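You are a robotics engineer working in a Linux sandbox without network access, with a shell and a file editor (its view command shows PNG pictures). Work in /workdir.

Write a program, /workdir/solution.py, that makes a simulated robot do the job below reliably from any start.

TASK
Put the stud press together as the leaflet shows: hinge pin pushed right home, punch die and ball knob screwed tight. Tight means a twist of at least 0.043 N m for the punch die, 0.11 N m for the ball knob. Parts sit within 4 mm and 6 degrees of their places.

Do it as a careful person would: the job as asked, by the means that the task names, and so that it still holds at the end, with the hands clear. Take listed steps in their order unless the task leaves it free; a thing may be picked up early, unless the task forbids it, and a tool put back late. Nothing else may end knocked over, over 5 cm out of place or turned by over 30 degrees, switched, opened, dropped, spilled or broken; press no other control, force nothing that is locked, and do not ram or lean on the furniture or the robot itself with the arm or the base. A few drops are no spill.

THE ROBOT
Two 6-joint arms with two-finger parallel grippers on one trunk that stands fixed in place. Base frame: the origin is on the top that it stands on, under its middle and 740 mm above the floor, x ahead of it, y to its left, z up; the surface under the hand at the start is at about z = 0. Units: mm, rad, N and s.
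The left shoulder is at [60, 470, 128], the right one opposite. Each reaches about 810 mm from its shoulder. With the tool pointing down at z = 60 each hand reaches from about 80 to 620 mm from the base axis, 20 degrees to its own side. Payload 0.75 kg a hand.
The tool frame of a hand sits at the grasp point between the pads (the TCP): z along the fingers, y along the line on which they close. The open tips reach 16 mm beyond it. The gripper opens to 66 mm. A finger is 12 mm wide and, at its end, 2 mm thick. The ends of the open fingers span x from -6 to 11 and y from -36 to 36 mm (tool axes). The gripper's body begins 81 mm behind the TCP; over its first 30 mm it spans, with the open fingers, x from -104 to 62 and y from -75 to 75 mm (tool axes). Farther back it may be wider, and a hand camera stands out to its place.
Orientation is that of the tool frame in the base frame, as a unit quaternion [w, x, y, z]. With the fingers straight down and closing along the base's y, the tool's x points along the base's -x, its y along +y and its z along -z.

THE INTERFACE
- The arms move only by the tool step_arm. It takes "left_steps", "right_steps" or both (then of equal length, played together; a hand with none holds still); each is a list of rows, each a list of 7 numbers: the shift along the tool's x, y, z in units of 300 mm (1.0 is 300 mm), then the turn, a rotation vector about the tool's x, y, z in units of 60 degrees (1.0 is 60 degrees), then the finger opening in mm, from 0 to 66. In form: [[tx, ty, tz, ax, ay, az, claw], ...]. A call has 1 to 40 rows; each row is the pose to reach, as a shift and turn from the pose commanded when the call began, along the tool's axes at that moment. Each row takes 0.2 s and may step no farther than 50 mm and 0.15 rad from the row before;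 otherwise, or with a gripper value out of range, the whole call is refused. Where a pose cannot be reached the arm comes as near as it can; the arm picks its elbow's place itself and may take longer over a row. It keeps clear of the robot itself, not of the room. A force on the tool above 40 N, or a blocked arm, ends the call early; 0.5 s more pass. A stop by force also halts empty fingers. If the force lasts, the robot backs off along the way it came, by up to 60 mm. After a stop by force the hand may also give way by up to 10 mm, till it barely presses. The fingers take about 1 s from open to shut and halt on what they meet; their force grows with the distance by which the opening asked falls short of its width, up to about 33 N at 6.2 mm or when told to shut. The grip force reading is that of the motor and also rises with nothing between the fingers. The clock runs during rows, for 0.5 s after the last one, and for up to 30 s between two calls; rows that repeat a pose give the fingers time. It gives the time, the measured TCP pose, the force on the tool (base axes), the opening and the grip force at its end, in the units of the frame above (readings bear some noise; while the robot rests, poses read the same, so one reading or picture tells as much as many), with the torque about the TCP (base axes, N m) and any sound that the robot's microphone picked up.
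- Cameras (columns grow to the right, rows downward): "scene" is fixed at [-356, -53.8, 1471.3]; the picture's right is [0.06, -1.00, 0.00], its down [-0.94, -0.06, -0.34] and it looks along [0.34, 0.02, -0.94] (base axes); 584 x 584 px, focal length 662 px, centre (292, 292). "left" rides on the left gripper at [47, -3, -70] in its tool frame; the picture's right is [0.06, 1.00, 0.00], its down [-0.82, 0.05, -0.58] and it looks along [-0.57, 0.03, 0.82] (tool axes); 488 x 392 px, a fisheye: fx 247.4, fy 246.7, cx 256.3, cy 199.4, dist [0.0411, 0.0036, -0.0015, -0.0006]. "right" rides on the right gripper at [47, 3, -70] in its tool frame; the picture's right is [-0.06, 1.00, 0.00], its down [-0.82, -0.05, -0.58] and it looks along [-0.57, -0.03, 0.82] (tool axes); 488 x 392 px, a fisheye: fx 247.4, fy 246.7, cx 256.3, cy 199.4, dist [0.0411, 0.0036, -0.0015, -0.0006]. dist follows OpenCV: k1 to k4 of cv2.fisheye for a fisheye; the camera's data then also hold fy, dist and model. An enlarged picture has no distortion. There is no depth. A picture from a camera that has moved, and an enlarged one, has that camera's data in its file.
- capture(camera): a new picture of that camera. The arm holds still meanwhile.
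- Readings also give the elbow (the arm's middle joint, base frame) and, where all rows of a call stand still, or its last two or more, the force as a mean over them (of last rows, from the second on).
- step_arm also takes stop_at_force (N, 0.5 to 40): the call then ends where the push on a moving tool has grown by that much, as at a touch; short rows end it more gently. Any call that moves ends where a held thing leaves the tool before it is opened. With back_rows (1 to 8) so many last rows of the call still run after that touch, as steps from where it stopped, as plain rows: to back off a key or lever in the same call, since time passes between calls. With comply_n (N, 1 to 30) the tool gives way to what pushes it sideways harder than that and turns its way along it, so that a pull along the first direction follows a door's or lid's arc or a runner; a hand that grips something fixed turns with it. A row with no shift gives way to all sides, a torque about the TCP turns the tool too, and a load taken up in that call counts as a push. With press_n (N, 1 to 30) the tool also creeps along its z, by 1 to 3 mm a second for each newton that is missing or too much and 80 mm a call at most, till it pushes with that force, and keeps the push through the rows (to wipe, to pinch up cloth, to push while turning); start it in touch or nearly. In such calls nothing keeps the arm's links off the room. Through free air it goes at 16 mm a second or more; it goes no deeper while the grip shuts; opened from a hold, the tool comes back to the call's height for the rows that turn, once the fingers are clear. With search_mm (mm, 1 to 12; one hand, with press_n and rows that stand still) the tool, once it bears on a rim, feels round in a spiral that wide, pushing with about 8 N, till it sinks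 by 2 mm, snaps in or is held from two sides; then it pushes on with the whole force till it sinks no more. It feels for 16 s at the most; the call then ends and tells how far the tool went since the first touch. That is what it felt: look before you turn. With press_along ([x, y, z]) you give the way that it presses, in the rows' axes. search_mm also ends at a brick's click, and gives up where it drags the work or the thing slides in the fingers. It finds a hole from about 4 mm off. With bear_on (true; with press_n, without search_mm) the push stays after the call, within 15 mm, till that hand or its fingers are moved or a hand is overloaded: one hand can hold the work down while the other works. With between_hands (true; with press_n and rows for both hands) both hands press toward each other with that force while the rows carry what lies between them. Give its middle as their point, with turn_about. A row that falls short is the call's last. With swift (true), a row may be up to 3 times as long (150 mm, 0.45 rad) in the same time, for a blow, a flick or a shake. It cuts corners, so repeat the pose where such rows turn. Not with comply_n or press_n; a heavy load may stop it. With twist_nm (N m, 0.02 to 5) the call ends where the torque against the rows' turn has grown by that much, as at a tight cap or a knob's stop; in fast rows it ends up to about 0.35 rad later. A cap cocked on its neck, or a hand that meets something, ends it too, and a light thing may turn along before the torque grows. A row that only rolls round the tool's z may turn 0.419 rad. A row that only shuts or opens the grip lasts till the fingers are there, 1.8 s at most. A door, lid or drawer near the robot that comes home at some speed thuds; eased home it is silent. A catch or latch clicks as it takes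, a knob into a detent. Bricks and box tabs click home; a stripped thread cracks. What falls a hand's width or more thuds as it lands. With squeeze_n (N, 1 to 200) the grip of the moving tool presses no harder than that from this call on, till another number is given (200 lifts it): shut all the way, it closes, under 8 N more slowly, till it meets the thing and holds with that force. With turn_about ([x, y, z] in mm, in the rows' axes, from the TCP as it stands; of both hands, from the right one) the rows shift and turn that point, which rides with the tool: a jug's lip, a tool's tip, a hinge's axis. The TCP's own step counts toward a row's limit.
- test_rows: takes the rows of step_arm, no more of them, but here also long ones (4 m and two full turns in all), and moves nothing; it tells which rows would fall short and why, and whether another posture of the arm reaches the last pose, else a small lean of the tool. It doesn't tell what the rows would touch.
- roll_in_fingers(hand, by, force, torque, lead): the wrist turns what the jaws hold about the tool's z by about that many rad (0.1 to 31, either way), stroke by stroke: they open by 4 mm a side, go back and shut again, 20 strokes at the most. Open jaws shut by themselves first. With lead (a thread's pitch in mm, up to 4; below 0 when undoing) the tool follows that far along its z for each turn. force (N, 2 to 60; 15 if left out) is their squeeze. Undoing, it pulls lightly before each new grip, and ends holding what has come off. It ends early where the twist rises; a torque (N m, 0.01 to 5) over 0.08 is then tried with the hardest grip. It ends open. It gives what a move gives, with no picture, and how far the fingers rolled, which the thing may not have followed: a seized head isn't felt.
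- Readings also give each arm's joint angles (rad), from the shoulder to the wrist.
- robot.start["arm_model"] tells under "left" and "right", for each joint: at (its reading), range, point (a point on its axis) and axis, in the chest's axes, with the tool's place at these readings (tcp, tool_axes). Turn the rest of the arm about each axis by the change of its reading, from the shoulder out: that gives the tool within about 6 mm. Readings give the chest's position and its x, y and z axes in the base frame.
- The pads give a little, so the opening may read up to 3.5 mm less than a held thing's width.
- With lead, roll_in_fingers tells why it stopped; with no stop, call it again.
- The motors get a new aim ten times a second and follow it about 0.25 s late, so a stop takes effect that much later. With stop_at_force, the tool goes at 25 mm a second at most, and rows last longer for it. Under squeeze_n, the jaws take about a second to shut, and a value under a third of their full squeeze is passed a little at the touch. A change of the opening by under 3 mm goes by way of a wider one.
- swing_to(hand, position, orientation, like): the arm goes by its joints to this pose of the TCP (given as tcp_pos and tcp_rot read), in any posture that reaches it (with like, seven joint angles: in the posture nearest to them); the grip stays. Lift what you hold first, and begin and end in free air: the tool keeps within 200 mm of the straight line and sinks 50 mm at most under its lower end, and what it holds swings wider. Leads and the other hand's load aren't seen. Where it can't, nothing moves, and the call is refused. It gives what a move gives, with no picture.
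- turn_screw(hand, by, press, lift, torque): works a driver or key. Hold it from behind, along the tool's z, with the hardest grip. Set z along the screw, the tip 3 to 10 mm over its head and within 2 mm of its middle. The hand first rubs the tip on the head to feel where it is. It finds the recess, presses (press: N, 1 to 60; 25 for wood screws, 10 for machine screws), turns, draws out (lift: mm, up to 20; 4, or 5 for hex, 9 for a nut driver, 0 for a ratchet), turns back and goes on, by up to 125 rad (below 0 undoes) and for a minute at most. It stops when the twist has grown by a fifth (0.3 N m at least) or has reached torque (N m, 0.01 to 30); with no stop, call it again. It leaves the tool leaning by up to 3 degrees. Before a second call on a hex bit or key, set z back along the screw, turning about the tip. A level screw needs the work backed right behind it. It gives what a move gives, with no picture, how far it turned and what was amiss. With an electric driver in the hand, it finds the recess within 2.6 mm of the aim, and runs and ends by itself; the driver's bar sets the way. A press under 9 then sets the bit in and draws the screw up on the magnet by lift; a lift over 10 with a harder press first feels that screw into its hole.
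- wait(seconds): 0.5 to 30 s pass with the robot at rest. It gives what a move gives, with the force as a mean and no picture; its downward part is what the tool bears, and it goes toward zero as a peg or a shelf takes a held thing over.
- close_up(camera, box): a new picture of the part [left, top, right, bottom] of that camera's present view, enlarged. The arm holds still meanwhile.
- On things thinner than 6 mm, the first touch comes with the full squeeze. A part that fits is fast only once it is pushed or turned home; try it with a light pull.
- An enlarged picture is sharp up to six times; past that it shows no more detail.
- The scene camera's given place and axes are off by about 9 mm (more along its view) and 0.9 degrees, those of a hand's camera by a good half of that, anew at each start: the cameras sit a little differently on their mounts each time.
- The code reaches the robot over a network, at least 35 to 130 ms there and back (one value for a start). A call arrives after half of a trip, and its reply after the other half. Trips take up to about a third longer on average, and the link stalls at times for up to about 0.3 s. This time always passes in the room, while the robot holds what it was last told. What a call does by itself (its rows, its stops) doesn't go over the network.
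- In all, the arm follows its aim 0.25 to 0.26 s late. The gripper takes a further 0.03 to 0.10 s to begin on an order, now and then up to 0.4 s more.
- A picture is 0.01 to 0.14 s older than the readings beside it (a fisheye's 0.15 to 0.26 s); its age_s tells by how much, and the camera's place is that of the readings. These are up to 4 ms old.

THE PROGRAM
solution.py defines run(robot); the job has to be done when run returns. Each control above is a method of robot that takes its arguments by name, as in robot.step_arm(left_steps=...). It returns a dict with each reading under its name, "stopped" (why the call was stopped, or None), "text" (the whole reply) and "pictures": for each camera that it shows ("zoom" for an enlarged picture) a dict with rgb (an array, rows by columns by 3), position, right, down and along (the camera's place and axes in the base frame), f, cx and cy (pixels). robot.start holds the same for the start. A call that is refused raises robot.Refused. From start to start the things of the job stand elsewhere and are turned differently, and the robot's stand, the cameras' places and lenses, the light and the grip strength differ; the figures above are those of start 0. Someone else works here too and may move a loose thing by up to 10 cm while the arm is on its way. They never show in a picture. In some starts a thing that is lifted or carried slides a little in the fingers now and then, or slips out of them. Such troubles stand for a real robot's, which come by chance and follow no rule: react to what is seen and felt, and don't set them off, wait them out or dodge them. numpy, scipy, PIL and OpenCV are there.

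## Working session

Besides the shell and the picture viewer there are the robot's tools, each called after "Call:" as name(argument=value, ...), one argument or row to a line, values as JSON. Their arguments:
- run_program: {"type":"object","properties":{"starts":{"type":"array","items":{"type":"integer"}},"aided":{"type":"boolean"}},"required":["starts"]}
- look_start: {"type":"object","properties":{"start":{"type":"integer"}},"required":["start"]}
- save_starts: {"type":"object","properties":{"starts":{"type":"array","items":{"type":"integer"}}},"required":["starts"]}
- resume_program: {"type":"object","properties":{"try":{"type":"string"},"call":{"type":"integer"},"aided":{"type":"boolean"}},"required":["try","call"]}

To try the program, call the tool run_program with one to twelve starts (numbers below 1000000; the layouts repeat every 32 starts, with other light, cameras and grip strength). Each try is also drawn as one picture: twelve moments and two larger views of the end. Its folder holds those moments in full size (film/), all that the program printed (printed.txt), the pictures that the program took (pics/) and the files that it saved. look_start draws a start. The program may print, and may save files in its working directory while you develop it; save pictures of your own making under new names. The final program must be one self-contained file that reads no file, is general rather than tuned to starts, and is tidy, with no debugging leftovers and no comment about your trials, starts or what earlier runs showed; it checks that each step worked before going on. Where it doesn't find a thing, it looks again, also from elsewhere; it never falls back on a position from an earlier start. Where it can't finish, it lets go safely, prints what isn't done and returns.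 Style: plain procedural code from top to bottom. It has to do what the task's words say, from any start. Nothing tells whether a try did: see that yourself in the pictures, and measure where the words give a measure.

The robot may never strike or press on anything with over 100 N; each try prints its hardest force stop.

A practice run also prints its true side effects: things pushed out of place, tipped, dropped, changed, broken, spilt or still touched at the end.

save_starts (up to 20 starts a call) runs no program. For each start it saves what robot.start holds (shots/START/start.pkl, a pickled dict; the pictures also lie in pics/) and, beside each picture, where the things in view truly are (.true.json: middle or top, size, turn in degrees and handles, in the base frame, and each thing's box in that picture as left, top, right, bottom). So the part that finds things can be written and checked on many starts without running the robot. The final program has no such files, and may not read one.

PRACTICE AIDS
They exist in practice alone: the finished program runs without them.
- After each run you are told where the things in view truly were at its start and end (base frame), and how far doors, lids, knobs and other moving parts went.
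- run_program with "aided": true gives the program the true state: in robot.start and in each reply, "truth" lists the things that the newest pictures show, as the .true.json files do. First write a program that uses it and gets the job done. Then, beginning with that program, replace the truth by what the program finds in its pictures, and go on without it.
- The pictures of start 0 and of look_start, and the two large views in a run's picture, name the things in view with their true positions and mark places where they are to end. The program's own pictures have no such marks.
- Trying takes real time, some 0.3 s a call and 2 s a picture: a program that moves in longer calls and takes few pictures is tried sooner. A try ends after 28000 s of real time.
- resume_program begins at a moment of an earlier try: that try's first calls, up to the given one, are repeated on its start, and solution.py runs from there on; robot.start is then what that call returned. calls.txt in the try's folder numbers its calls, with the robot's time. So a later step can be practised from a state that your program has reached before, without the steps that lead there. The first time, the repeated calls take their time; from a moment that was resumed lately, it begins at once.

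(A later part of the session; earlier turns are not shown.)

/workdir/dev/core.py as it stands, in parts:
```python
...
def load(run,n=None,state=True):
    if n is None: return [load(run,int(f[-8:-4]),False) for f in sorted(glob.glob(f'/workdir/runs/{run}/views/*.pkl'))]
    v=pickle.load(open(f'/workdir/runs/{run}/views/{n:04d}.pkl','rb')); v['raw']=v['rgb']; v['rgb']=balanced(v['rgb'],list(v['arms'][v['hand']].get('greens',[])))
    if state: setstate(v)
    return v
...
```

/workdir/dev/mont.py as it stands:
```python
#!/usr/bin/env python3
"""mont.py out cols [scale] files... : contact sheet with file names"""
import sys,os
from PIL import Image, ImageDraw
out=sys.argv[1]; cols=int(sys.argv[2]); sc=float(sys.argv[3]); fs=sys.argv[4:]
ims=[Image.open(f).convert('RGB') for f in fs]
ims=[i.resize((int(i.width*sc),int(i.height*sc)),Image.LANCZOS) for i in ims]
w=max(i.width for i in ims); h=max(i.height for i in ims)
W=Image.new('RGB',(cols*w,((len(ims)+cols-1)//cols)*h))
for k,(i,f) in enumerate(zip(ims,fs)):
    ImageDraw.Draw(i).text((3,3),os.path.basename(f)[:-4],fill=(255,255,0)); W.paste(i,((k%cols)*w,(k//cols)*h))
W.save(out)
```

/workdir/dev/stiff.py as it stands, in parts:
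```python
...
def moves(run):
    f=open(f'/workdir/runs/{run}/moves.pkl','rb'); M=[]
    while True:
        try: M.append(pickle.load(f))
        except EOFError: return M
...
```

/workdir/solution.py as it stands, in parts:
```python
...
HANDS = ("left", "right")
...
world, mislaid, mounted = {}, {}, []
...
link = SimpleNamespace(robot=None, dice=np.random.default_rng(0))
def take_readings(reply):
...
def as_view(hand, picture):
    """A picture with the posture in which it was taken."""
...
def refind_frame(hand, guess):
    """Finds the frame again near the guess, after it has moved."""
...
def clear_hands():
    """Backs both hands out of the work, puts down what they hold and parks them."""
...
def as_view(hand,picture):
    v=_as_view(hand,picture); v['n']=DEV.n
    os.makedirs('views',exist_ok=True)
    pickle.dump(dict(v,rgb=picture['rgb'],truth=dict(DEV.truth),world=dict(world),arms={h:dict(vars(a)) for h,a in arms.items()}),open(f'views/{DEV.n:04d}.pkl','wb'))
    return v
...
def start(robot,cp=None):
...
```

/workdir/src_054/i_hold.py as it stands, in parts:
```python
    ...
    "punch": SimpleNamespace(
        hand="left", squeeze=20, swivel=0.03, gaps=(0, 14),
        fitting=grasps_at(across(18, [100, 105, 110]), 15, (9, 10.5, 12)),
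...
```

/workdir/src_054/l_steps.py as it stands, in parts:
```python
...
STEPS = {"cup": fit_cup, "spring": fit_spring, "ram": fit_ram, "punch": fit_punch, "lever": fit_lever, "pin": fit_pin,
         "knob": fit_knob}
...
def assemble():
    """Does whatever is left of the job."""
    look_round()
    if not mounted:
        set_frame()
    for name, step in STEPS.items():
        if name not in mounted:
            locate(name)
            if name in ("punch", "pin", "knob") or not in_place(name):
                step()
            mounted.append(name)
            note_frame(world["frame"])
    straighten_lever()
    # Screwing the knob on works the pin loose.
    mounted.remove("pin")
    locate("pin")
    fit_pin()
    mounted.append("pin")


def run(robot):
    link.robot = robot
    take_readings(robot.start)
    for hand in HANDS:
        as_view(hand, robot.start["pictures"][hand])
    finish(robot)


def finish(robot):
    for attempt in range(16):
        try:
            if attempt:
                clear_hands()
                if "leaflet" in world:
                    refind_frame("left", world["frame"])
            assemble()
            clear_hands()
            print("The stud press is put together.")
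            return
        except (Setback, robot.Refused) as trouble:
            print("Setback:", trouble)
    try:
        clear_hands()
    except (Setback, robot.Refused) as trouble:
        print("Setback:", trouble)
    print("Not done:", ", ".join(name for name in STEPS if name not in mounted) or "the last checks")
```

```bash
cd /workdir && cat src/g_sight.py
```

```text
# ---------------------------------------------------------------- looking, and learning the arms' errors

CAMERA = shift(47, 0, -70) @ turn(EY, -35 * DEG) @ turn(EZ, np.pi / 2)
ARM_NOISE = np.diag([0.25] * 3 + [0.0012] * 3) ** 2
survey = SimpleNamespace(sightings=[], stands=[], doubt=np.diag(np.tile(ARM_DOUBT, 2) ** 2))


def as_view(hand, picture):
    """A picture with the posture in which it was taken."""
    arm = arms[hand]
    told = pose(np.stack([picture["right"], picture["down"], picture["along"]], 1), picture["position"])
    lens = {key: picture[key] for key in ("f", "fy", "cx", "cy", "dist", "model") if key in picture}
    if not hasattr(arm, "mount"):
        arm.mount = inv(ideal_pose(hand, arm.q)) @ pose(rotation(rotvec(told)), told[:3, 3])
        arm.lens, arm.size = lens, np.array(picture["rgb"].shape[1::-1])
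    return dict(rgb=balanced(picture["rgb"], arm.greens), lens=lens, hand=hand, q=arm.q, gap=arm.gap)


def snap(hand):
    return as_view(hand, link.robot.capture(camera=hand)["pictures"][hand])


def zoom(hand, points, radius):
    """An enlarged picture of the balls round the points."""
    arm = arms[hand]
    X = apply(inv(tool_pose(hand) @ mount_pose(hand)), np.atleast_2d(points))
    uv, reach = project(dict(lens=arm.lens), X), arm.lens["f"] * radius / norm(X)[:, None]
    low, high = (uv - reach).min(0), (uv + reach).max(0)
    half = np.clip(max(high - low) / 2, 42, 190)
    middle = np.clip((low + high) / 2, half, arm.size - half)
    box = np.round([*middle - half, *middle + half]).tolist()
    return as_view(hand, link.robot.close_up(camera=hand, box=box)["pictures"]["zoom"])


def mount_pose(hand):
    return nudge(arms[hand].mount, arms[hand].errors[-6:])


def camera_pose(view):
    return tool_pose(view["hand"], view["q"]) @ mount_pose(view["hand"])


def camera_rates(view, point):
    """The camera's pose, and how each of the arm's errors moves a point that it sees."""
    T, rates = chain_pose(view["hand"], view["q"], arms[view["hand"]].errors)
    camera = T @ mount_pose(view["hand"])
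    from_camera = carry(point - camera[:3, 3])
    rates = np.hstack([carry(point - T[:3, 3]) @ rates, from_camera @ np.kron(np.eye(2), T[:3, :3])])
    both = np.zeros((6, len(survey.doubt)))
    first = HANDS.index(view["hand"]) * len(ARM_DOUBT)
    both[:, first:first + len(ARM_DOUBT)] = rates
    return camera, both, from_camera @ ARM_NOISE @ from_camera.T


def stand_rates(index):
    """How x, y and yaw of one of the frame's stands move it."""
    rates = np.zeros((6, len(survey.doubt)))
    rates[[0, 1, 5], 2 * len(ARM_DOUBT) + 3 * index + np.arange(3)] = 1
    return rates


def new_stand(T, mm, rad):
    """Notes that the frame now stands near T."""
    survey.stands.append(np.array([T[0, 3], T[1, 3], azimuth(T[:3, 0])]))
    survey.doubt = np.pad(survey.doubt, (0, 3))
    survey.doubt[-3:, -3:] = np.diag([mm, mm, rad]) ** 2
    note_frame(standing(T[0, 3], T[1, 3], 0, azimuth(T[:3, 0])))


def adjust():
    """Finds the errors of both arms and the frame's stands that explain all sightings best."""
    belief = 1 / np.append(np.tile(ARM_DOUBT, 2), [100, 100, 1] * len(survey.stands)) ** 2
    for _ in range(4):
        A = np.diag(belief)
        b = -belief * np.pad(np.append(*(arms[hand].errors for hand in HANDS)), (0, 3 * len(survey.stands)))
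        for seen in survey.sightings:
            x, y, yaw = survey.stands[seen["stand"]]
            T = standing(x, y, 0, yaw)
            camera, rates, noise = camera_rates(seen, T[:3, 3])
            rates = stand_rates(seen["stand"]) - rates
            miss = offset(T, camera @ seen["pose"])
            weight = np.linalg.solve(np.eye(6) + seen["gained"] @ noise, seen["gained"])
            weight = weight / (1 + seen.get("misfit", 0) / 30)
            A, b = A + rates.T @ weight @ rates, b + rates.T @ weight @ miss
            seen["terms"] = rates, miss, weight
        survey.doubt = np.linalg.inv(A)
        step = survey.doubt @ b
        for seen in survey.sightings:
            rates, miss, weight = seen.pop("terms")
            seen["misfit"] = (miss - rates @ step) @ weight @ (miss - rates @ step)
        for hand, part in zip(HANDS, step[:2 * len(ARM_DOUBT)].reshape(2, -1)):
            arms[hand].errors = arms[hand].errors + part
        survey.stands = list(survey.stands + step[2 * len(ARM_DOUBT):].reshape(-1, 3))
    x, y, yaw = survey.stands[-1]
    note_frame(standing(x, y, 0, yaw))


def screens(view, skip=()):
    """What may hide a thing in the view: the fingers, what they hold, the other arm and the known things."""
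    arm, solids = arms[view["hand"]], finger_solids(view["gap"])
    if arm.held and arm.held not in skip:
        solids += placed(MODELS[arm.held]["solids"], arm.grip)
    solids = placed(solids, tool_pose(view["hand"], view["q"])) + ROOM[2:]
    for name, T in world.items():
        if name not in skip:
            solids += placed(MODELS[name]["solids"], T)
    return solids + arm_solids(other(view["hand"]), skip)


def outline_score(view, camera, tinted, model, T, shifts, reach):
    """For T moved by each shift: how much more of the tint lies just inside its outline than outside."""
    points, _, out = contour(model, apply(inv(T), camera[:3, 3]))
    every = len(points) // 100 + 1
    points, out = apply(T, points[::every]), out[::every] @ T[:3, :3].T
    sides = points + shifts[:, None] + np.reshape([-reach, reach], (2, 1, 1, 1)) * out
    uv = project(view, apply(inv(camera), sides.reshape(-1, 3)).reshape(sides.shape))
    inside, outside = sample(tinted, uv)
    return np.mean((inside - outside) * in_picture(view, uv[1]), -1)


def grid(span, pitch, T=np.eye(4), levels=(0,)):
    """Shifts that cover a square in the xy plane of T, at each of the levels."""
    steps = np.arange(-(span // pitch), span // pitch + 1) * pitch
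    return np.stack(np.meshgrid(steps, steps, levels), -1).reshape(-1, 3) @ T[:3, :3].T


def facing(camera, point):
    """A pose whose xy plane lies across the camera's line of sight to the point."""
    return aimed(point - camera[:3, 3], (0.3, 0.5, 0.7))


def outline_search(view, model, guesses, span):
    """Each guess shifted over the table to where its outline suits the model's tint best; the best first."""
    camera, tinted = camera_pose(view), cv2.GaussianBlur(model["tint"](view["rgb"]), (0, 0), 2.0)
    found = []
    for T in guesses:
        for shifts, reach in ((grid(span, 10), 6.3), (grid(16, 4), 4.3)):
            scores = outline_score(view, camera, tinted, model, T, shifts, reach)
            T = moved(T, *shifts[scores.argmax()])
        found.append((scores.max(), T))
    return [T for _, T in sorted(found, key=lambda item: -item[0])]


def fit_frame(view, T):
    """Fits the frame's outline in the view, starting from T. Returns a sighting."""
    camera, rates, noise = camera_rates(view, T[:3, 3])
    rates = stand_rates(len(survey.stands) - 1) - rates
    doubt = 2 * (rates @ survey.doubt @ rates.T + noise)
    middle = apply(T, (-40, 0, 100))
    spread = np.sqrt(np.trace((carry(middle - T[:3, 3]) @ doubt @ carry(middle - T[:3, 3]).T)[:3, :3]))
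    if spread > 4:
        shifts = grid(min(2 * spread, 45), 3, facing(camera, middle))
        tinted = cv2.GaussianBlur(blue(view["rgb"]), (0, 0), 1.5)
        T = moved(T, *shifts[outline_score(view, camera, tinted, FRAME_OUTLINE, T, shifts, 4).argmax()])
    reaches = [reach for reach in (11, 8, 6, 6, 4) if reach < 2 * spread + 3] + [3, 2.5, 1.5]
    T, gained, share = fit_edges([view], [camera], [screens(view, ["frame"])], FRAME_OUTLINE, T, doubt, reaches)
    miss = offset(world["frame"], T)
    surprise = miss @ gained @ np.linalg.solve(np.eye(6) + doubt @ gained, miss)
    return dict(hand=view["hand"], q=view["q"], pose=inv(camera) @ T, gained=gained, share=share,
                stand=len(survey.stands) - 1, good=share > 0.6 and surprise < 25)


def sight_frame(view):
    """Learns from the frame's outline in the view. Tells whether it was where it should be."""
    seen = fit_frame(view, world["frame"])
    if seen["good"]:
        survey.sightings.append(seen)
        adjust()
    return seen["good"]


def search_frame(view, guesses, span):
    """Looks for the frame round the guesses and, if it is there, takes that as its stand."""
    new_stand(guesses[0], 20, 0.12)
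    fits = []
    for T in outline_search(view, FRAME_OUTLINE, guesses, span)[:6]:
        world["frame"] = T
        fits.append((fit_frame(view, T), T))
    seen, T = max(fits, key=lambda fit: fit[0]["share"] * fit[0]["good"])
    survey.stands[-1][:] = T[0, 3], T[1, 3], azimuth(T[:3, 0])
    if seen["good"] and seen["share"] > 0.7:
        survey.sightings.append(seen)
        adjust()
        return True
    del world["frame"]
    return False


def viewpoints(hand, target, distances, elevations, count=300, above=6.0):
    """Random tool poses whose camera shows the target so many degrees above its axis, and what each costs."""
    dice = link.dice
    rise = dice.uniform(*elevations, count) * DEG
    away = heading(dice.uniform(-np.pi, np.pi, count)) * np.cos(rise)[:, None] + np.outer(np.sin(rise), EZ)
    away[:, :2] += 0.3 * unit(SHOULDER[hand] - target)[..., :2] * np.cos(rise)[:, None]
    eyes = target + unit(away) * dice.uniform(*distances, (count, 1))
    poses = aimed(target - eyes, dice.normal(size=(count, 3)), eyes) @ turn(EX, -above * DEG) @ inv(CAMERA)
    cost = rate_poses(hand, poses[:, None], surroundings(hand), load=load_of(hand), want=30, need=20)
    cost += 1.5 * np.abs(rough_joints(hand, poses) - arms[hand].q).max(1)
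    return poses[np.isfinite(cost)], cost[np.isfinite(cost)]


def study_frame(hand, count):
    """Looks at the frame from the sides that tell most about the arm's errors. Tells how often it fitted."""
    fitted = 0
    for _ in range(count):
        middle = apply(world["frame"], (-40, 0, 100))
        poses, cost = viewpoints(hand, middle, (230, 300), (10, 65))
        for i, T in enumerate(poses):
            _, rates, noise = camera_rates(dict(hand=hand, q=rough_joints(hand, T)), middle)
            rates = stand_rates(len(survey.stands) - 1) - rates
            cost[i] -= 2.5 * np.linalg.slogdet(rates @ survey.doubt @ rates.T + 2 * noise)[1]
        go_to_best(hand, poses, cost, rest=2)
        fitted += sight_frame(snap(hand))
    return fitted


def find_frame(hand):
    """Looks at the middle of the table, from one side after another, until the frame is found."""
    world.pop("frame", None)
    guesses = standing(200, 0, 0, np.arange(0, 360, 10) * DEG) @ inv(FRAME_MIDDLE)
    for _ in range(6):
        go_to_best(hand, *viewpoints(hand, np.array([200, 0, 90]), (330, 380), (30, 50)), rest=2)
        if search_frame(snap(hand), guesses, 140):
            return
    raise Setback("the frame was not found")


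def find_leaflet():
    """Finds the leaflet's stand, so that the arms can keep clear of it."""
    model, guesses = MODELS["leaflet"], standing(350, 0, 0, np.arange(-20, 21, 4) * DEG)
    doubt, earlier = np.diag([10, 10, 1, 0.005, 0.005, 0.05]) ** 2, []
    for hand in HANDS * 3:
        poses, cost = viewpoints(hand, np.array([400, 0, 120]), (400, 480), (30, 60), 600, 12)
        go_to_best(hand, poses, cost + 0.05 * np.abs((poses @ CAMERA)[:, :2, 3] - (80, 0)).sum(1), rest=2)
        view = snap(hand)
        park(hand)
        fits = [fit_edges([view], [camera_pose(view)], [screens(view)], model, T, doubt, (12, 8, 6, 4, 3), 1.5)
                for T in outline_search(view, model, guesses, 170)[:3]]
        T, _, share = max(fits, key=lambda fit: fit[2])
        if share > 0.6 or share > 0.3 and any(norm(T[:3, 3] - spot_) < 8 for spot_ in earlier):
            world["leaflet"] = T
            return
        earlier.append(T[:3, 3])
    raise Setback("the leaflet was not found")
```

```bash
cd /workdir && cat src/h_search.py
```

```text
# ---------------------------------------------------------------- finding things

CELL = 2.4
PLAN_X, PLAN_Y = np.arange(-140, 650, CELL), np.arange(-520, 520, CELL)
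SWEEP_ABOVE, SWEEP_WIDTH = 19.0, 0.48

# The share of its outline that two close views must show for a thing to count as seen.
SURE = {"cup": 0.55, "spring": 0.42, "ram": 0.55, "punch": 0.42, "lever": 0.62, "pin": 0.52, "knob": 0.6,
        "die tray": 0.55, "lever tray": 0.55}


def sight_worth(sight):
    """How much a view is worth for a spot on the table, by its steepness and nearness."""
    return ramp(unit(sight)[..., 2], 0.5, 0.8) * ramp(norm(sight), 560, 300)


def sweep(hand, views, centre, heights):
    """Looks down on the part of the table round the centre that the views show least, at those heights."""
    spots = np.stack(np.meshgrid(PLAN_X[15:-8:6], PLAN_Y[8:-8:6], heights), -1).reshape(-1, 3)
    solids = ROOM[2:] + [solid for name, T in world.items() for solid in placed(MODELS[name]["solids"], T)]
    spots = spots[distance_to(solids, spots, 10) > 1]
    need = 0.06 + 0.94 * ramp(norm(spots[:, :2] - centre[:2]), 290, 120)
    for view in views:
        camera = camera_pose(view)
        shown = in_picture(view, project(view, apply(inv(camera), spots)), 15)
        shown &= ray_depth(screens(view), camera[:3, 3], spots) > 1
        need *= 1 - 0.75 * shown * sight_worth(camera[:3, 3] - spots)
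    targets = spots[link.dice.choice(len(spots), 400, p=need ** 2 / np.sum(need ** 2))]
    poses, cost = viewpoints(hand, targets, (260, 320), (58, 88), 400, SWEEP_ABOVE)
    poses, cost = poses[np.argsort(cost)[:60]], np.sort(cost)[:60]
    axes, gain = poses @ CAMERA @ turn(EX, SWEEP_ABOVE * DEG), []
    for axis in axes:
        X = apply(inv(axis), spots)
        shown = (np.abs(X[:, :2]).max(1) < SWEEP_WIDTH * X[:, 2]) & (ray_depth(solids, axis[:3, 3], spots) > 1)
        gain.append(np.sum(need ** 2 * shown * sight_worth(axis[:3, 3] - spots)))
    best = go_to_best(hand, poses, cost - 25 * np.array(gain) / max(gain, default=1), opening=66, rest=2)
    views.append(zoom(hand, apply(axes[best], 300 * EZ), 300 * SWEEP_WIDTH))


def unexplained(view, name):
    """A coarse picture of how far the view is free, and a mask without the edges of known things."""
    rows, columns = view["rgb"].shape[:2]
    uv = np.stack(np.meshgrid(np.arange(0, columns, 4), np.arange(0, rows, 4)), -1)
    camera, solids = camera_pose(view), screens(view, [name])
    eye = camera[:3, 3]
    depth = ray_depth(solids, eye, apply(camera, pixel_rays(view, uv).reshape(-1, 3))).reshape(uv.shape[:2])
    heed = np.ones((rows, columns), np.float32)
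    for known, T in world.items():
        if known != name:
            points, along, _ = contour(MODELS[known], apply(inv(T), eye))
            shown = ray_depth(solids, eye, apply(T, points)) > 0.98
            strokes = points[shown, None] + np.array([[-2.5], [2.5]]) * along[shown, None]
            strokes = project(view, apply(inv(camera) @ T, strokes))
            cv2.polylines(heed, np.int32(strokes[np.abs(strokes).max((1, 2)) < 999].round()), False, 0, 4)
    return np.minimum(depth, 3000).astype(np.float32), heed


def plan(views, masks, height, colours):
    """What the views agree on at this height: twelve layers of level edges, and one for each colour."""
    points = np.stack(np.meshgrid(PLAN_X, PLAN_Y, height), -1).reshape(len(PLAN_Y), -1, 3)
    total = np.zeros((12 + len(colours), *points.shape[:2]), np.float32)
    weights = np.full(points.shape[:2], 0.3, np.float32)
    for view, (depth, heed) in zip(views, masks):
        camera = camera_pose(view)
        uv, sight = project(view, apply(inv(camera), points)), camera[:3, 3] - points
        weight = sight_worth(sight) * in_picture(view, uv) * (sample(depth, uv / 4) > norm(sight) - 8)
        rows, columns = np.nonzero(weight)
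        if len(rows):
            rows, columns = slice(rows.min(), rows.max() + 1), slice(columns.min(), columns.max() + 1)
            uv, weight = uv[rows, columns], weight[rows, columns]
            uv = cv2.warpAffine(uv, 2 * np.eye(2, 3), (2 * uv.shape[1], 2 * len(uv)), borderMode=cv2.BORDER_REPLICATE)
            rgb = sample(cv2.blur(view["rgb"], (3, 3)), uv)
            total[:12, rows, columns] += edge_layers(rgb, 2, sample(heed, uv))[:, ::2, ::2] * weight
            for layer, (colour, _) in zip(total[12:], colours):
                layer[rows, columns] += colour(rgb[::2, ::2]) * weight
            weights[rows, columns] += weight
    return np.pad(total / weights, ((0, 0), (100, 100), (100, 100)))


def ground_heights(skip):
    """The height of the known things over each cell of the plan."""
    cells = np.stack(np.meshgrid(PLAN_X, PLAN_Y, 0), -1).reshape(-1, 3)
    depth = ray_depth(obstacles(skip, False), 1e6 * EZ, cells)
    return np.float32(1e6 * (1 - depth)).reshape(len(PLAN_Y), -1)


def plan_search(name, views, rests, odds, count):
    """The likeliest poses of a thing, each with its score and the odds of its cell.

    Each of its `rests` is a pose and the height of its ground.
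    """
    model, masks, plans = MODELS[name], [unexplained(view, name) for view in views], {}
    colours = model.get("colours", [])
    ground, reach = ground_heights([name]), 2 * round(0.6 * model["radius"] / CELL) + 1
    lowest, highest = cv2.erode(ground, np.ones((3, 3))), cv2.dilate(ground, np.ones((reach, reach)))

    def lookup(point, layer):
        height = 4 + 6 * round((point[2] - 4) / 6)
        if height not in plans:
            plans[height] = plan(views, masks, height, colours)
        row, column = 100 + round(point[1] / CELL), 100 + round(point[0] / CELL)
        return plans[height][layer, row:row + len(PLAN_Y), column:column + len(PLAN_X)]

    best, which = np.zeros(ground.shape), np.zeros(ground.shape, int)
    poses = [(moved(T, z=height), height) for T, height in rests]
    for index, (T, height) in enumerate(poses):
        points, along, out = contour(model, apply(inv(T), 1e5 * EZ))
        zone = np.searchsorted([top for _, top in colours], points[:, 2])
        points, along, out = apply(T, points), along @ T[:3, :3].T, out @ T[:3, :3].T
        keep = np.flatnonzero((np.abs(along[:, 2]) < 0.9) & (points[:, 2] < 110 + height))
        keep = keep[np.argsort(azimuth(points[keep] - points[keep].mean(0)))][::len(keep) // 60 + 1]
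        sectors = [np.mean([lookup(points[i], layer_of(out[i])) for i in part], 0) for part in np.array_split(keep, 6)]
        score = np.mean(np.sqrt(np.maximum(sectors, 0)), 0) ** 2
        for k in set(zone[keep]) if colours else ():
            score *= 0.1 + 0.9 * np.mean([lookup(points[i] - 3 * out[i], 12 + k) for i in keep[zone[keep] == k][::3]], 0)
        score *= (lowest < height + 3) & (highest > height - 3)
        which[score > best] = index
        best = np.maximum(best, score)
    peaks = np.argwhere(best >= cv2.dilate(best, np.ones((7, 7))))
    peaks = peaks[np.argsort(-(best * odds)[tuple(peaks.T)])[:count]]
    return [(best[j, i], odds[j, i], moved(poses[which[j, i]][0], PLAN_X[i], PLAN_Y[j])) for j, i in peaks]


def outline_match(view, camera, solids, model, T, shifts, mm):
    """For T moved by each shift: the sum of the edges within so many mm of its outline, and their count."""
    eye, back = camera[:3, 3], inv(camera)
    scale = min(1.0, round(2 / (mm * pixels_per_mm(view, camera, apply(T, model["middle"]))), 1) or 0.1)
    if scale not in view.setdefault("layers", {}):
        small = cv2.resize(view["rgb"], None, fx=scale, fy=scale, interpolation=cv2.INTER_AREA)
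        view["layers"][scale] = edge_layers(small, 2)
    layers = view["layers"][scale]
    points, along, _ = contour(model, apply(inv(T), eye))
    every = len(points) // 120 + 1
    points, along = apply(T, points[::every]), along[::every] @ T[:3, :3].T
    uv = project(view, apply(back, points))
    keep = in_picture(view, uv) & (ray_depth(solids, eye, points) > 0.98)
    layer = (layer_of(project(view, apply(back, points + along)) - uv)[keep] + 6) % 12
    uv = project(view, apply(back, (points[keep] + shifts[:, None]).reshape(-1, 3))).reshape(len(shifts), -1, 2)
    at = np.clip((uv + 0.5) * scale, 0, np.array(layers.shape[:0:-1]) - 1).astype(int)
    return np.sum(layers[layer, at[..., 1], at[..., 0]], 1), keep.sum()


def home_in(name, views, guesses, shifts, doubt, cameras=None, slack=1.0):
    """Fits a thing in the views, from the best of all guesses and shifts. Returns its pose and the share found."""
    model, cameras = MODELS[name], cameras or [camera_pose(view) for view in views]
    solids, scores = [screens(view, [name]) for view in views], []
    for T in guesses:
        sums, counts = zip(*(outline_match(*seen, model, T, shifts, 1.6) for seen in zip(views, cameras, solids)))
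        scores.append(np.sum(sums, 0) / (sum(counts) + 20) * (1 - 0.01 * norm(shifts)))
    order = np.argsort(-np.max(scores, 1))
    starts = [(k, scores[k].argmax()) for k in order[:3]]
    for _ in range(3 * (name in PARTS)):
        apart = norm(shifts[:, None] - shifts[[i for _, i in starts]]).min(1) > 2.4
        starts += [(order[0], np.argmax(np.where(apart, scores[order[0]], -1)))] * int(apart.any())
    fits = [fit_edges(views, cameras, solids, model, moved(guesses[k], *shifts[i]), doubt, (2.5, 1.8, 1.2, 0.8, 0.6),
                      slack, guesses[0]) for k, i in starts]
    T, _, share = max(fits, key=lambda fit: fit[2])
    return T, share


def resting(name, tilt, height, step=360):
    """Poses of a thing tilted about its y with its middle over the origin, turned in steps of so many degrees."""
    T = turn(EY, tilt * DEG) @ shift(*-MODELS[name]["middle"])
    return list(shift(0, 0, height) @ turn(EZ, np.arange(0, 360, step) * DEG) @ T)


# How each thing rests where it was laid out, on ground of which heights.
RESTS = {"die tray": (list(turn(EZ, np.arange(0, 360, 4) * DEG)), [0]),
         "lever tray": (list(turn(EZ, np.arange(0, 360, 4) * DEG)), [0]),
         "cup": ([shift(0, 0, -15)], [46]), "spring": ([np.eye(4)], [46]), "ram": ([np.eye(4)], [0, 6]),
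         "punch": (resting("punch", 180, 15.5), [0, 6]), "lever": (resting("lever", 0, 5, 3), [18]),
         "pin": (resting("pin", 87, 7, 12), [0, 6, 10]), "knob": ([shift(0, 0, 15)], [0, 6])}

# How a part may come to lie when it has fallen, and on what.
FALLEN = {"cup": resting("cup", 90, 11, 15) + resting("cup", 180, 14.4) + [np.eye(4)],
          "spring": resting("spring", 90, 11.1, 15)[:12],
          "ram": resting("ram", 86.4, 11, 6) + resting("ram", 180, 47.9), "punch": resting("punch", 90, 7.6, 15),
          "lever": resting("lever", 180, 5, 3), "pin": [], "knob": []}
GROUNDS = [0, 6, 11, 16, 46]


def uneven(name, T):
    """Tells whether a thing at T may be tilted by what it lies on."""
    return abs(T[2, 2]) < 0.7 if name != "lever" else name in mislaid or abs(T[2, 3] - 23) > 3 or T[2, 2] < 0.999


def rest_doubt(name, T):
    """How far a thing that was seen roughly may be from where it seemed to be."""
    return np.diag([4, 4, 3, 0.15, 0.15, 0.12] if uneven(name, T) else [4, 4, 1.2, 0.004, 0.004, 0.12]) ** 2


def near_poses(name, T):
    """T and the same turned a little about the thing's middle."""
    middle, large = pose(p=apply(T, MODELS[name]["middle"])), MODELS[name]["radius"] > 80
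    yaws = np.array([0, -1, 1]) * (2 if large else 6) if large or uneven(name, T) else (0,)
    tilts = np.array([0, -1, 1]) * (5 if large else 12) if uneven(name, T) else (0,)
    rolls = (0, -20, 20) if large and uneven(name, T) else (0,)
    long = T[:3, :3] @ heading(19 * DEG) if large else T[:3, 2]
    turns = [turn(EZ, yaw * DEG) @ turn(unit(np.cross(EZ, long)), tilt * DEG) @ turn(long, angle * DEG)
             for yaw in yaws for tilt in tilts for angle in rolls]
    return middle @ np.array(turns) @ inv(middle) @ T


def showing(views, name, T, count, least=0.0):
    """The views that show the most of a thing at T, and more than the `least` share of it."""
    rim, worth = apply(T, MODELS[name]["edges"][::len(MODELS[name]["edges"]) // 40 + 1, :3]), []
    for view in views:
        camera = camera_pose(view)
        shown = in_picture(view, project(view, apply(inv(camera), rim)))
        shown &= ray_depth(screens(view, [name]), camera[:3, 3], rim) > 0.98
        worth.append((shown.mean() > least) * shown.mean() * np.sqrt(pixels_per_mm(view, camera, rim.mean(0))))
    return [views[i] for i in np.argsort(worth)[::-1][:count] if worth[i] > 0.3 * max(worth)]


def round_about(point, near, far):
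    """A plan that is 1 near the point and falls to 0 at the distance `far`."""
    return ramp(norm(np.stack(np.meshgrid(PLAN_X, PLAN_Y), -1) - point[:2]), far, near)


def spot(name, views, anyhow, odds):
    """Where the views show a thing, at its usual rest or `anyhow`: the candidates with their scores, the best first.

    The `odds` of the spots that fit badly are lowered, so that others get their turn.
    """
    usual, heights = RESTS[name]
    rests, found = [(T, height) for T in usual for height in heights], []
    if anyhow and name in FALLEN:
        rests += [(T, height) for T in FALLEN[name] + usual * (name != "cup") for height in GROUNDS]
    for score, odd, T in plan_search(name, views, rests, odds, 1 if "tray" in name else 7):
        best, share, middle = showing(views, name, T, 4), 0, apply(T, MODELS[name]["middle"])
        if score > 0.03 and best:
            T, share = home_in(name, best, near_poses(name, T), grid(4, 1.3), rest_doubt(name, T))
            found.append((odd * score * share ** 3, score, share, T))
        if share < 0.55 and name in PARTS:
            odds *= 1 - 0.2 * round_about(middle, 10, 20)
    return sorted(found, key=lambda item: -item[0])


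def go_and_see(hand, points, distances, elevations, skip=(), earlier=(), apart=45, side=None, shun=()):
    """Takes the camera to where it sees the points best: so many degrees away from the earlier views, or from a side.

    The hand keeps out of the solids to `shun`, where it can.
    """
    middle, arm = np.mean(points, 0), arms[hand]
    if not arm.held and clearance(hand, arm.q, surroundings(hand), 66)[0] > 5:
        arm.opening = 66
    poses, cost = viewpoints(hand, middle, distances, elevations, 500 if side is None else 1500, 14)
    eyes, solids = (poses @ CAMERA)[:, :3, 3], surroundings(hand, ["table", *skip])
    for view in earlier:
        along = np.abs(unit(eyes - middle) @ unit(camera_pose(view)[:3, 3] - middle))
        cost += 30 * ramp(np.arccos(along), apart * DEG, 0)
    if side is not None:
        cost += 25 * np.arccos(unit(eyes - middle) @ unit(side))
    if shun and len(poses):
        cost += 60 * ramp(clearance(hand, rough_joints(hand, poses), shun), 22, 8)
    order = np.argsort(cost)[:80]
    hidden = np.array([np.mean(ray_depth(solids, eyes[i], points) < 0.99) for i in order])
    go_to_best(hand, poses[order], cost[order] + 40 * hidden, rest=2)


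def two_views(hand, name, T, margin, elevations):
    """Enlarged pictures, from two sides, of a thing at T."""
    model, views = MODELS[name], []
    rim = apply(T, model["edges"][::len(model["edges"]) // 40 + 1, :3])
    middle, radius = apply(T, model["middle"]), model["radius"] + margin
    bare = distance_to(obstacles([name], False), rim, 10) > 2
    rim = rim[bare] if bare.any() else rim
    near = max(165, 1.9 * radius)
    for _ in range(2):
        go_and_see(hand, rim, (near, near + 45), elevations, [name], views)
        views.append(zoom(hand, middle, radius))
    return views


def set_straight(name, T):
    """The pose T, or the upright one where a round part nearly stands on end."""
    if name not in ("cup", "spring", "ram", "punch") or abs(T[2, 2]) < 0.9:
        return T
    middle = MODELS[name]["middle"]
    return aimed(np.sign(T[2, 2]) * EZ, T[:3, 0], apply(T, middle)) @ shift(*-middle)


def stands_out(name, views, T):
    """Tells whether a round part shows edges on all its sides, and not just those of other things."""
    model, rows = MODELS[name], []
    for view in views:
        camera, solids = camera_pose(view), screens(view, [name])
        doubt, scale = np.diag([1.2] * 3 + [0.03] * 3) ** 2, pixels_per_mm(view, camera, apply(T, model["middle"]))
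        seen, _, _ = fit_edges([view], [camera], [solids], model, T, doubt, (1.8, 1.2, 0.8, 0.6))
        miss, rate, sure, uv = edge_terms(view, camera, model, seen, max(2, round(0.7 * scale)), solids)
        if len(miss):
            side = azimuth(rate[:, :3] @ aimed(seen[:3, 3] - camera[:3, 3], seen[:3, 2] + 1e-6)[:3, :3])
            heed = cv2.erode(unexplained(view, name)[1], np.ones((2 * int(2.5 * scale) + 1,) * 2))
            found = (sure > 0.15) & (np.abs(miss) < max(1.2, 0.35 * scale))
            rows.append(np.column_stack([found, np.round(side / (90 * DEG)) % 4, sample(heed, uv)]))
    found, sides, heed = np.vstack(rows or [np.zeros((0, 3))]).T
    shares = sorted(found[sides == side].mean() for side in range(4) if np.sum(sides == side) > 3)
    return sum(shares[:2]) > 0.36 and found @ heed > 0.34 * (heed.sum() + 10)


def look_closely(name, T, album=()):
    """Looks at a loose thing from two sides and notes its pose. Tells whether it was there, near T.

    The pictures are added to the list `album`.
    """
    T = set_straight(name, T)
    own = name in PARTS and norm((T[:3, 3] - SHOULDER[PARTS[name].hand])[:2]) < 590
    hand = PARTS[name].hand if own else nearer_hand(T[:3, 3])
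    park(other(hand))
    views = two_views(hand, name, T, 18, (35, 88))
    album += tuple(views)
    shifts = grid(8, 1.6, levels=(-4, -2, 0, 2, 4)) if name in PARTS else grid(20, 1.6)
    T, share = home_in(name, views, near_poses(name, T), shifts, rest_doubt(name, T))
    there = share > SURE[name] and (name not in PARTS or name == "lever" or stands_out(name, views, T))
    if there:
        world[name] = with_hole(views, T) if name == "knob" else T
    return there


def still_there(name, views):
    """Tells whether the views leave no doubt that a known thing is where it was."""
    T = world[name]
    best = showing(views, name, T, 3, 0.7)
    return not best or home_in(name, best, [T], grid(4, 1.3), rest_doubt(name, T))[1] > 0.4


def seek(hand, names, centre, anyhow=False):
    """Looks over the table round the centre until it has found the things.

    With `anyhow`, they may have fallen, and what else is loose there may have moved too.
    """
    views, names, odds = [], list(names), {name: 0.4 + 0.6 * round_about(centre, 160, 420) for name in RESTS}
    for count in range(18):
        hand = other(hand) if count in (7, 11, 15) else hand
        park(other(hand))
        sweep(hand, views, centre, [12] + [90] * (count > 2 and "ram" in names and "ram" not in world))
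        if anyhow and count in (2, 6):
            gone = [name for name in RESTS if name in world and name not in mounted + names and not still_there(name, views)]
            names = [name for name in gone if "tray" in name] + names
            for name in gone:
                forget(name)
        for name in [name for name in names if name not in world and count >= 2]:
            for _, score, share, T in spot(name, views, anyhow or count >= 7, odds[name])[:2]:
                middle = apply(T, MODELS[name]["middle"])
                if share > 0.6 and score > (0.1 if name == "pin" else 0.15) and ("tray" in name or not (anyhow or count >= 7)):
                    world[name] = T
                    centre = middle if "tray" in name and not anyhow else centre
                elif name in PARTS and share > (0.3 if count >= 6 else 0.45 if count >= 4 else 0.6):
                    odds[name] *= 1 - 0.7 * round_about(middle, 12, 22)
                    with suppress(Setback):
                        look_closely(name, T, views)
                if name in world:
                    break
            if name not in world and "tray" in name:
                break
        if all(name in world for name in names):
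            return park_both()
    raise Setback("not found: " + ", ".join(name for name in names if name not in world))


def find_hole(view, centre, pads=np.zeros(3)):
    """The direction in which the knob's hole opens, or None where the view does not show it.

    Dark patches near the line `pads`, on which the fingers hold it, are their shadows.
    """
    camera, height = camera_pose(view), np.linspace(-1, 1, 4000)
    ways = heading(2.39996 * np.arange(4000)) * np.sqrt(1 - height ** 2)[:, None] + np.outer(height, EZ)
    eye, points = camera[:3, 3], centre + 15 * ways
    uv = project(view, apply(inv(camera), points))
    shown = (np.sum(unit(eye - points) * ways, 1) > 0.3) & in_picture(view, uv) & (np.abs(ways @ pads) < 0.75)
    shown &= ray_depth(screens(view, ["knob"]), eye, points) > 1
    if shown.sum() < 100:
        return None
    ways, colours = ways[shown], sample(view["rgb"], uv[shown])
    level, apart = colours[:, 0], np.arccos(np.clip(ways @ ways.T, -1, 1)) / DEG
    inside, ring = apart < 13, (apart > 20) & (apart < 27)
    around = np.sort(np.where(ring & (red(colours) > 0.5), level, 1e-3), 1)[:, -36]
    contrast = (1 - inside @ level / inside.sum(1) / around) * (inside.sum(1) > 30)
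    if contrast.max() < 0.4:
        return None
    best = contrast.argmax()
    return unit((apart[best] < 24) * ramp(level / around[best], 0.9, 0.7) @ ways)


def with_hole(views, T):
    """The knob's pose T, turned as the views show its hole. A hole that they do not show is underneath."""
    holes = [find_hole(view, T[:3, 3]) for view in views]
    holes = [hole for hole in holes if hole is not None] or [-T[:3, 2] if T[2, 2] > 0.3 else -EZ]
    return aimed(-np.sum(holes, 0), (0.3, 0.5, 0.7), T[:3, 3])
```

```bash
cd /workdir && sed -n 190,250p runs/054_start46/log.txt | cut -c1-260
```

```text
[251 552s]  >> locate ram
[256 564s]        fit frame [254] 0.68 moved [0.7, 0.6, 0.1, -0.0, -0.1, 0.1]
[256 564s]        fit frame [256] 0.71 moved [1.5, 0.7, -0.3, 0.0, 0.0, 0.1]
[256 564s]   anchors_for ['ram', [0.15, 0.15], '']
[256 564s]        fit ram [254, 256] 0.86 moved [1.1, 1.7, 0.3, 0.0, -0.4, -0.1]
[256 564s]   inspect ['ram', True, [[223.5, -22.5, 140.3], 'z', [-0.01, -0.0, 1.0], 'aside 2.0 gap 0.3 tilt 0.4', 'TRUE [224.0, -24.0, 140.0] in frame [-0.2, -0.5, 140.0] yaw -40.0 tilt 0']]
[256 564s] CHECKPOINT ram call 256 real 781 cpu 85
[256 564s] >> locate punch
[260 576s]       fit punch [258, 260] 0.83 moved [0.3, 0.3, -1.0, -0.1, 0.1, -2.3]
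[260 576s]  look_closely ['punch', True, [[12.3, 180.1, 14.3], 'z', [-0.0, -0.0, -1.0], '', 'TRUE [13.0, 180.0, 15.0] in frame [-292.1, -31.0, 15.0] yaw -64.0 tilt 0']]
[260 576s] >> fit_punch
[260 576s]  choose_grasp ['punch', inf, '']
[260 576s]  >> restage punch
[260 576s]   >> take left punch
[263 593s]         fit punch [263] 0.85 moved [-1.2, -0.0, -0.6, 0.1, 0.2, 0.1]
[269 600s]   take [13.3, 18.5]
[270 602s]   >> put_down left
[273 611s]         fit frame [273] 0.91 moved [0.5, 1.2, -4.3, -0.0, -0.1, 0.1]
[273 611s]    anchors_for ['punch', [0.15], '']
[273 611s]         fit punch [273] 1.0 moved [0.3, 0.8, 7.1, -0.0, 0.0, 0.0]
[273 611s]    gauge punch aside 0.9 gap -133.1 tilt 0.1 lag [-0.3 -0.1  0.1] fingers 13.3
[276 615s]    >> let_go left
[279 619s]   >> locate punch
[283 625s]         fit punch [281, 283] 0.84 moved [0.1, 0.4, -1.4, -0.1, -0.0, 1.8]
[283 625s]    look_closely ['punch', True, [[222.2, -23.7, 202.1], 'z', [0.0, -0.0, -1.0], 'aside 0.7 gap -117.0 tilt 0.1', 'TRUE [223.0, -23.0, 203.0] in frame [-1.6, -0.6, 203.0] yaw 68.0 tilt 0']]
[283 625s]  choose_grasp ['punch', 10.89, [0.0, 29, 'tool z', [-0.7, -0.6, -0.2]]]
[283 625s]  >> take left punch
[285 632s]        fit punch [285] 0.76 moved [-1.8, -0.3, -3.4, 0.0, 0.0, 0.1]
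[290 638s]   !!! SETBACK the fingers missed the punch whole>fit_punch>fetch>take>close_on>_sb
[290 638s] >> clear_hands
[296 650s] search_frame [True, 0.87, [191.9, 12.8], -51.12]
[296 650s] >> locate punch
[300 656s]       fit punch [298, 300] 0.74 moved [2.9, -0.1, 2.3, -0.0, 0.0, -0.2]
[300 656s]  look_closely ['punch', True, [[223.2, -24.2, 201.0], 'z', [-0.0, -0.0, -1.0], 'aside 1.2 gap -115.8 tilt 0.0', 'TRUE [224.0, -23.0, 203.0] in frame [-0.9, 0.1, 203.0] yaw 69.0 tilt 0']]
[300 656s] >> fit_punch
[300 656s]  choose_grasp ['punch', 29.43, [0.0, 29, 'tool z', [-0.5, -0.9, -0.2]]]
[300 656s]  >> take left punch
[303 668s]        fit punch [303] 0.66 moved [-1.4, 0.0, 2.6, -0.0, -0.2, 0.1]
[309 675s]  take [13.7, 18.5]
[310 677s]  >> bring left 15 32
[318 693s]       fit frame [317] 0.48 moved [1.3, 0.8, -0.1, -0.0, -0.0, -0.0]
[318 693s]       fit frame [318] 0.83 moved [2.1, -1.3, 0.7, 0.0, 0.1, 0.2]
[318 693s]  anchors_for ['punch', [0.15, 0.15], '']
[318 693s]       fit punch [317, 318] 0.59 moved [-0.2, 0.8, -0.1, 0.8, -0.6, -0.0]
[318 693s]       fit punch [317, 318] 0.62 moved [-0.2, 0.8, -0.1, 0.7, -0.9, -0.1]
[318 693s]  gauge punch aside 0.6 gap 16.0 tilt 1.3 lag [-1.1  0.1  0.9] fingers 13.7
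[323 699s]  hover punch aside 0.5 gap 11.8 tilt 0.3 lag [-0.2  0.4 -1.1] fingers 13.7
[326 708s]       fit ram [326] 0.91 moved [0.1, 0.5, -0.7, 0.1, 0.1, -0.2]
[332 715s]  hover punch aside 0.7 gap 2.8 tilt 0.6 lag [-0.5 -0.1 -0.6] fingers 13.7
[333 715s]       fit frame [333] 0.61 moved [-0.3, -0.9, 1.2, 0.0, 0.1, 0.1]
[333 715s]       fit ram [333] 0.83 moved [0.1, 0.8, -1.7, -0.2, 0.1, -0.1]
[333 715s]  ram_lift -1.7
[338 720s]  >> screw_home right 200 0.12 0 30
[339 722s]   roll ['right', -2.61, 'q5', -2.58, 'T', 0.06, 'gap', 39.9, 0.1, 'tcp', [1.9, -0.9, 191.3]]
[344 735s]   roll ['right', 5.3, 'q5', 2.7, 'T', -0.14, 'gap', 25.8, 30.5, 'tcp', [-0.2, 0.4, 188.3]]
[347 741s]   roll ['right', -5.3, 'q5', -2.58, 'T', 0.05, 'gap', 39.9, 0.1, 'tcp', [-0.8, 0.7, 188.8]]
[352 759s]   roll ['right', 5.31, 'q5', 2.69, 'T', -0.12, 'gap', 25.8, 31.0, 'tcp', [0.3, 0.4, 190.6]]
[355 765s]   roll ['right', -5.28, 'q5', -2.59, 'T', 0.04, 'gap', 39.9, 0.1, 'tcp', [0.6, -0.5, 191.5]]
[360 778s]   roll ['right', 5.29, 'q5', 2.69, 'T', -0.09, 'gap', 25.8, 30.9, 'tcp', [0.1, -0.5, 192.0]]
[363 783s]   roll ['right', -5.29, 'q5', -2.58, 'T', 0.07, 'gap', 39.9, 0.1, 'tcp', [0.8, -0.4, 192.4]]
[367 801s]   roll ['right', 5.3, 'q5', 2.69, 'T', -0.16, 'gap', 25.8, 31.0, 'tcp', [-0.6, 0.6, 189.5]]
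```

```bash
cd /workdir && python3 - <<'E'
import pickle,numpy as np
f=open('runs/054_start46/moves.pkl','rb')
while 1:
    try: n,k,kw,r=pickle.load(f)
    except EOFError: break
    if 283<n<292 or 304<n<311: print(n,k,{a:b for a,b in kw.items() if 'steps' not in a},len(kw.get('left_steps',[])),r['left_tcp_pos'],r['left_finger_gap'],r['left_finger_force'],r['stopped'],r['left_contact_force'])
E
ls runs/054_start46/fits | sed -n '/028/p;/030/p'; python3 dev/mont.py /tmp/m.png 3 1 runs/054_start46/fits/0285_punch.jpg runs/054_start46/fits/0303_punch.jpg runs/054_start46/fits/0283_punch.jpg
```

```text
284 step_arm {} 29 [262.1, 12.5, 210.0] 28.9 0.0 None [1.9, -0.6, 2.9]
286 step_arm {} 4 [235.0, -11.1, 200.1] 28.9 0.1 None [2.0, -0.9, 3.0]
287 step_arm {} 2 [234.4, -12.5, 200.1] 28.9 0.0 None [1.5, 0.3, 1.9]
288 step_arm {} 3 [228.5, -17.3, 197.3] 28.9 0.2 None [-5.8, 7.7, 0.3]
289 step_arm {} 2 [227.6, -18.1, 198.6] 28.9 0.1 None [-2.3, 3.5, -0.3]
290 step_arm {'squeeze_n': 20} 2 [227.8, -18.5, 199.1] 25.5 18.4 None [-2.5, 2.9, 0.1]
291 step_arm {} 3 [227.2, -18.8, 198.9] 29.3 0.0 None [-1.7, 2.6, -1.2]
305 step_arm {} 2 [232.3, -10.6, 205.6] 28.9 0.1 None [-4.3, 6.2, 0.2]
306 step_arm {} 2 [231.2, -10.5, 206.4] 28.9 0.0 None [1.9, -1.2, 2.5]
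307 step_arm {} 2 [230.6, -9.7, 204.9] 28.9 0.1 None [2.1, -1.7, 0.8]
308 step_arm {} 2 [227.1, -16.0, 203.3] 28.9 0.0 None [-5.1, 6.1, 0.9]
309 step_arm {'squeeze_n': 20} 2 [228.8, -17.2, 203.4] 13.7 18.5 None [-2.2, 4.6, -0.7]
310 step_arm {} 7 [229.0, -17.6, 232.5] 13.7 18.1 None [-0.8, 0.6, -5.1]
0281_punch.jpg
0283_punch.jpg
0285_punch.jpg
0300_punch.jpg
0303_punch.jpg
```

View /tmp/m.png

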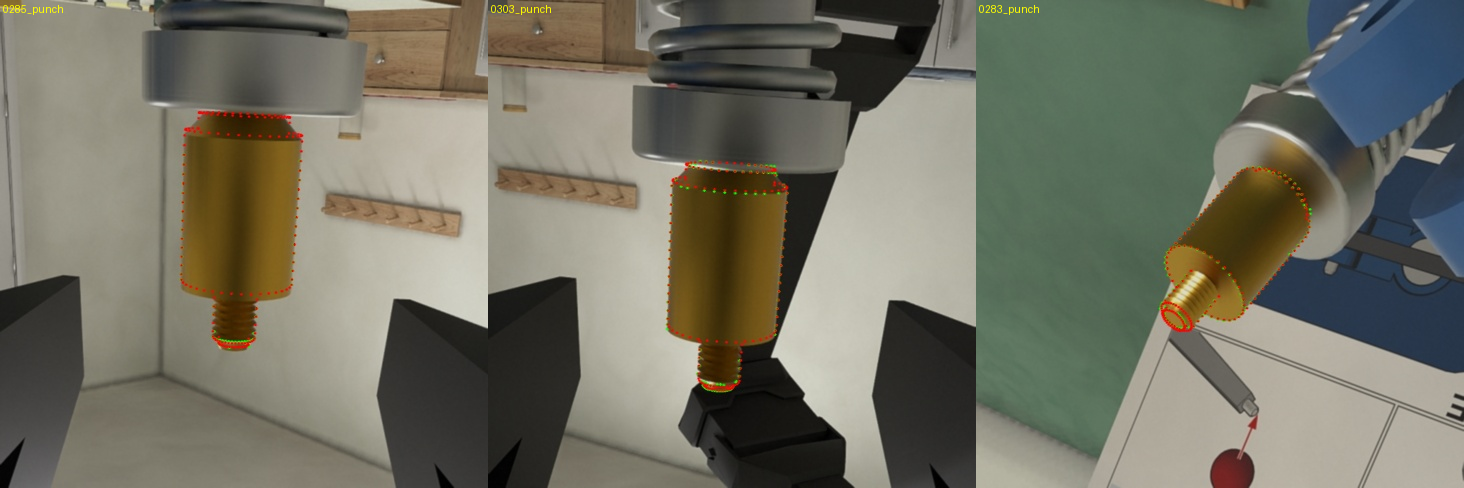

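```bash
cd /workdir && python3 - <<'E'
import re
def sub(f,a,b):
    s=open(f).read(); assert s.count(a)==1,(f,a,s.count(a)); open(f,'w').write(s.replace(a,b))
sub('src/i_hold.py','hand="left", squeeze=20,','hand="left", squeeze=23,')
sub('src/l_steps.py','    # Screwing the knob on works the pin loose.\n','    # The pin is only a sliding fit, so it is pushed home once more after the lever has been handled.\n')
s=open('src/l_steps.py').read()
i=s.index('def run(robot):')
s=s[:i]+'''def finish(robot):
    """Works at the job until it is done, taking it up anew after each setback."""
    troubles = (Setback, robot.Refused, ValueError, LookupError)
    for attempt in range(16):
        try:
            if attempt:
                clear_hands()
                if "leaflet" in world:
                    refind_frame("left", world["frame"])
            assemble()
            clear_hands()
            print("The stud press is put together.")
            return
        except troubles as trouble:
            print("Setback:", trouble)
    try:
        clear_hands()
    except troubles as trouble:
        print("Setback:", trouble)
    print("Not done:", ", ".join(name for name in STEPS if name not in mounted) or "the last checks")


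def run(robot):
    link.robot = robot
    take_readings(robot.start)
    for hand in HANDS:
        as_view(hand, robot.start["pictures"][hand])
    finish(robot)
'''
open('src/l_steps.py','w').write(s)
E
python3 dev/build.py && python3 dev/names.py | grep -v "unused local"; awk 'length>125' solution.py | wc -l; awk '{print length}' solution.py | sort -n | tail -3; grep -n -i "truth\|open(\|pickle\|start [0-9]\|trial" solution.py; python3 -m pyflakes solution.py 2>&1 | head
```

```text
2887 lines
long lines []
11
129
129
129
python3.13: No module named pyflakes
```

```bash
cd /workdir && cp -r src src_055 && cp solution.py final_055.py.txt
```

```text
(no output)
```

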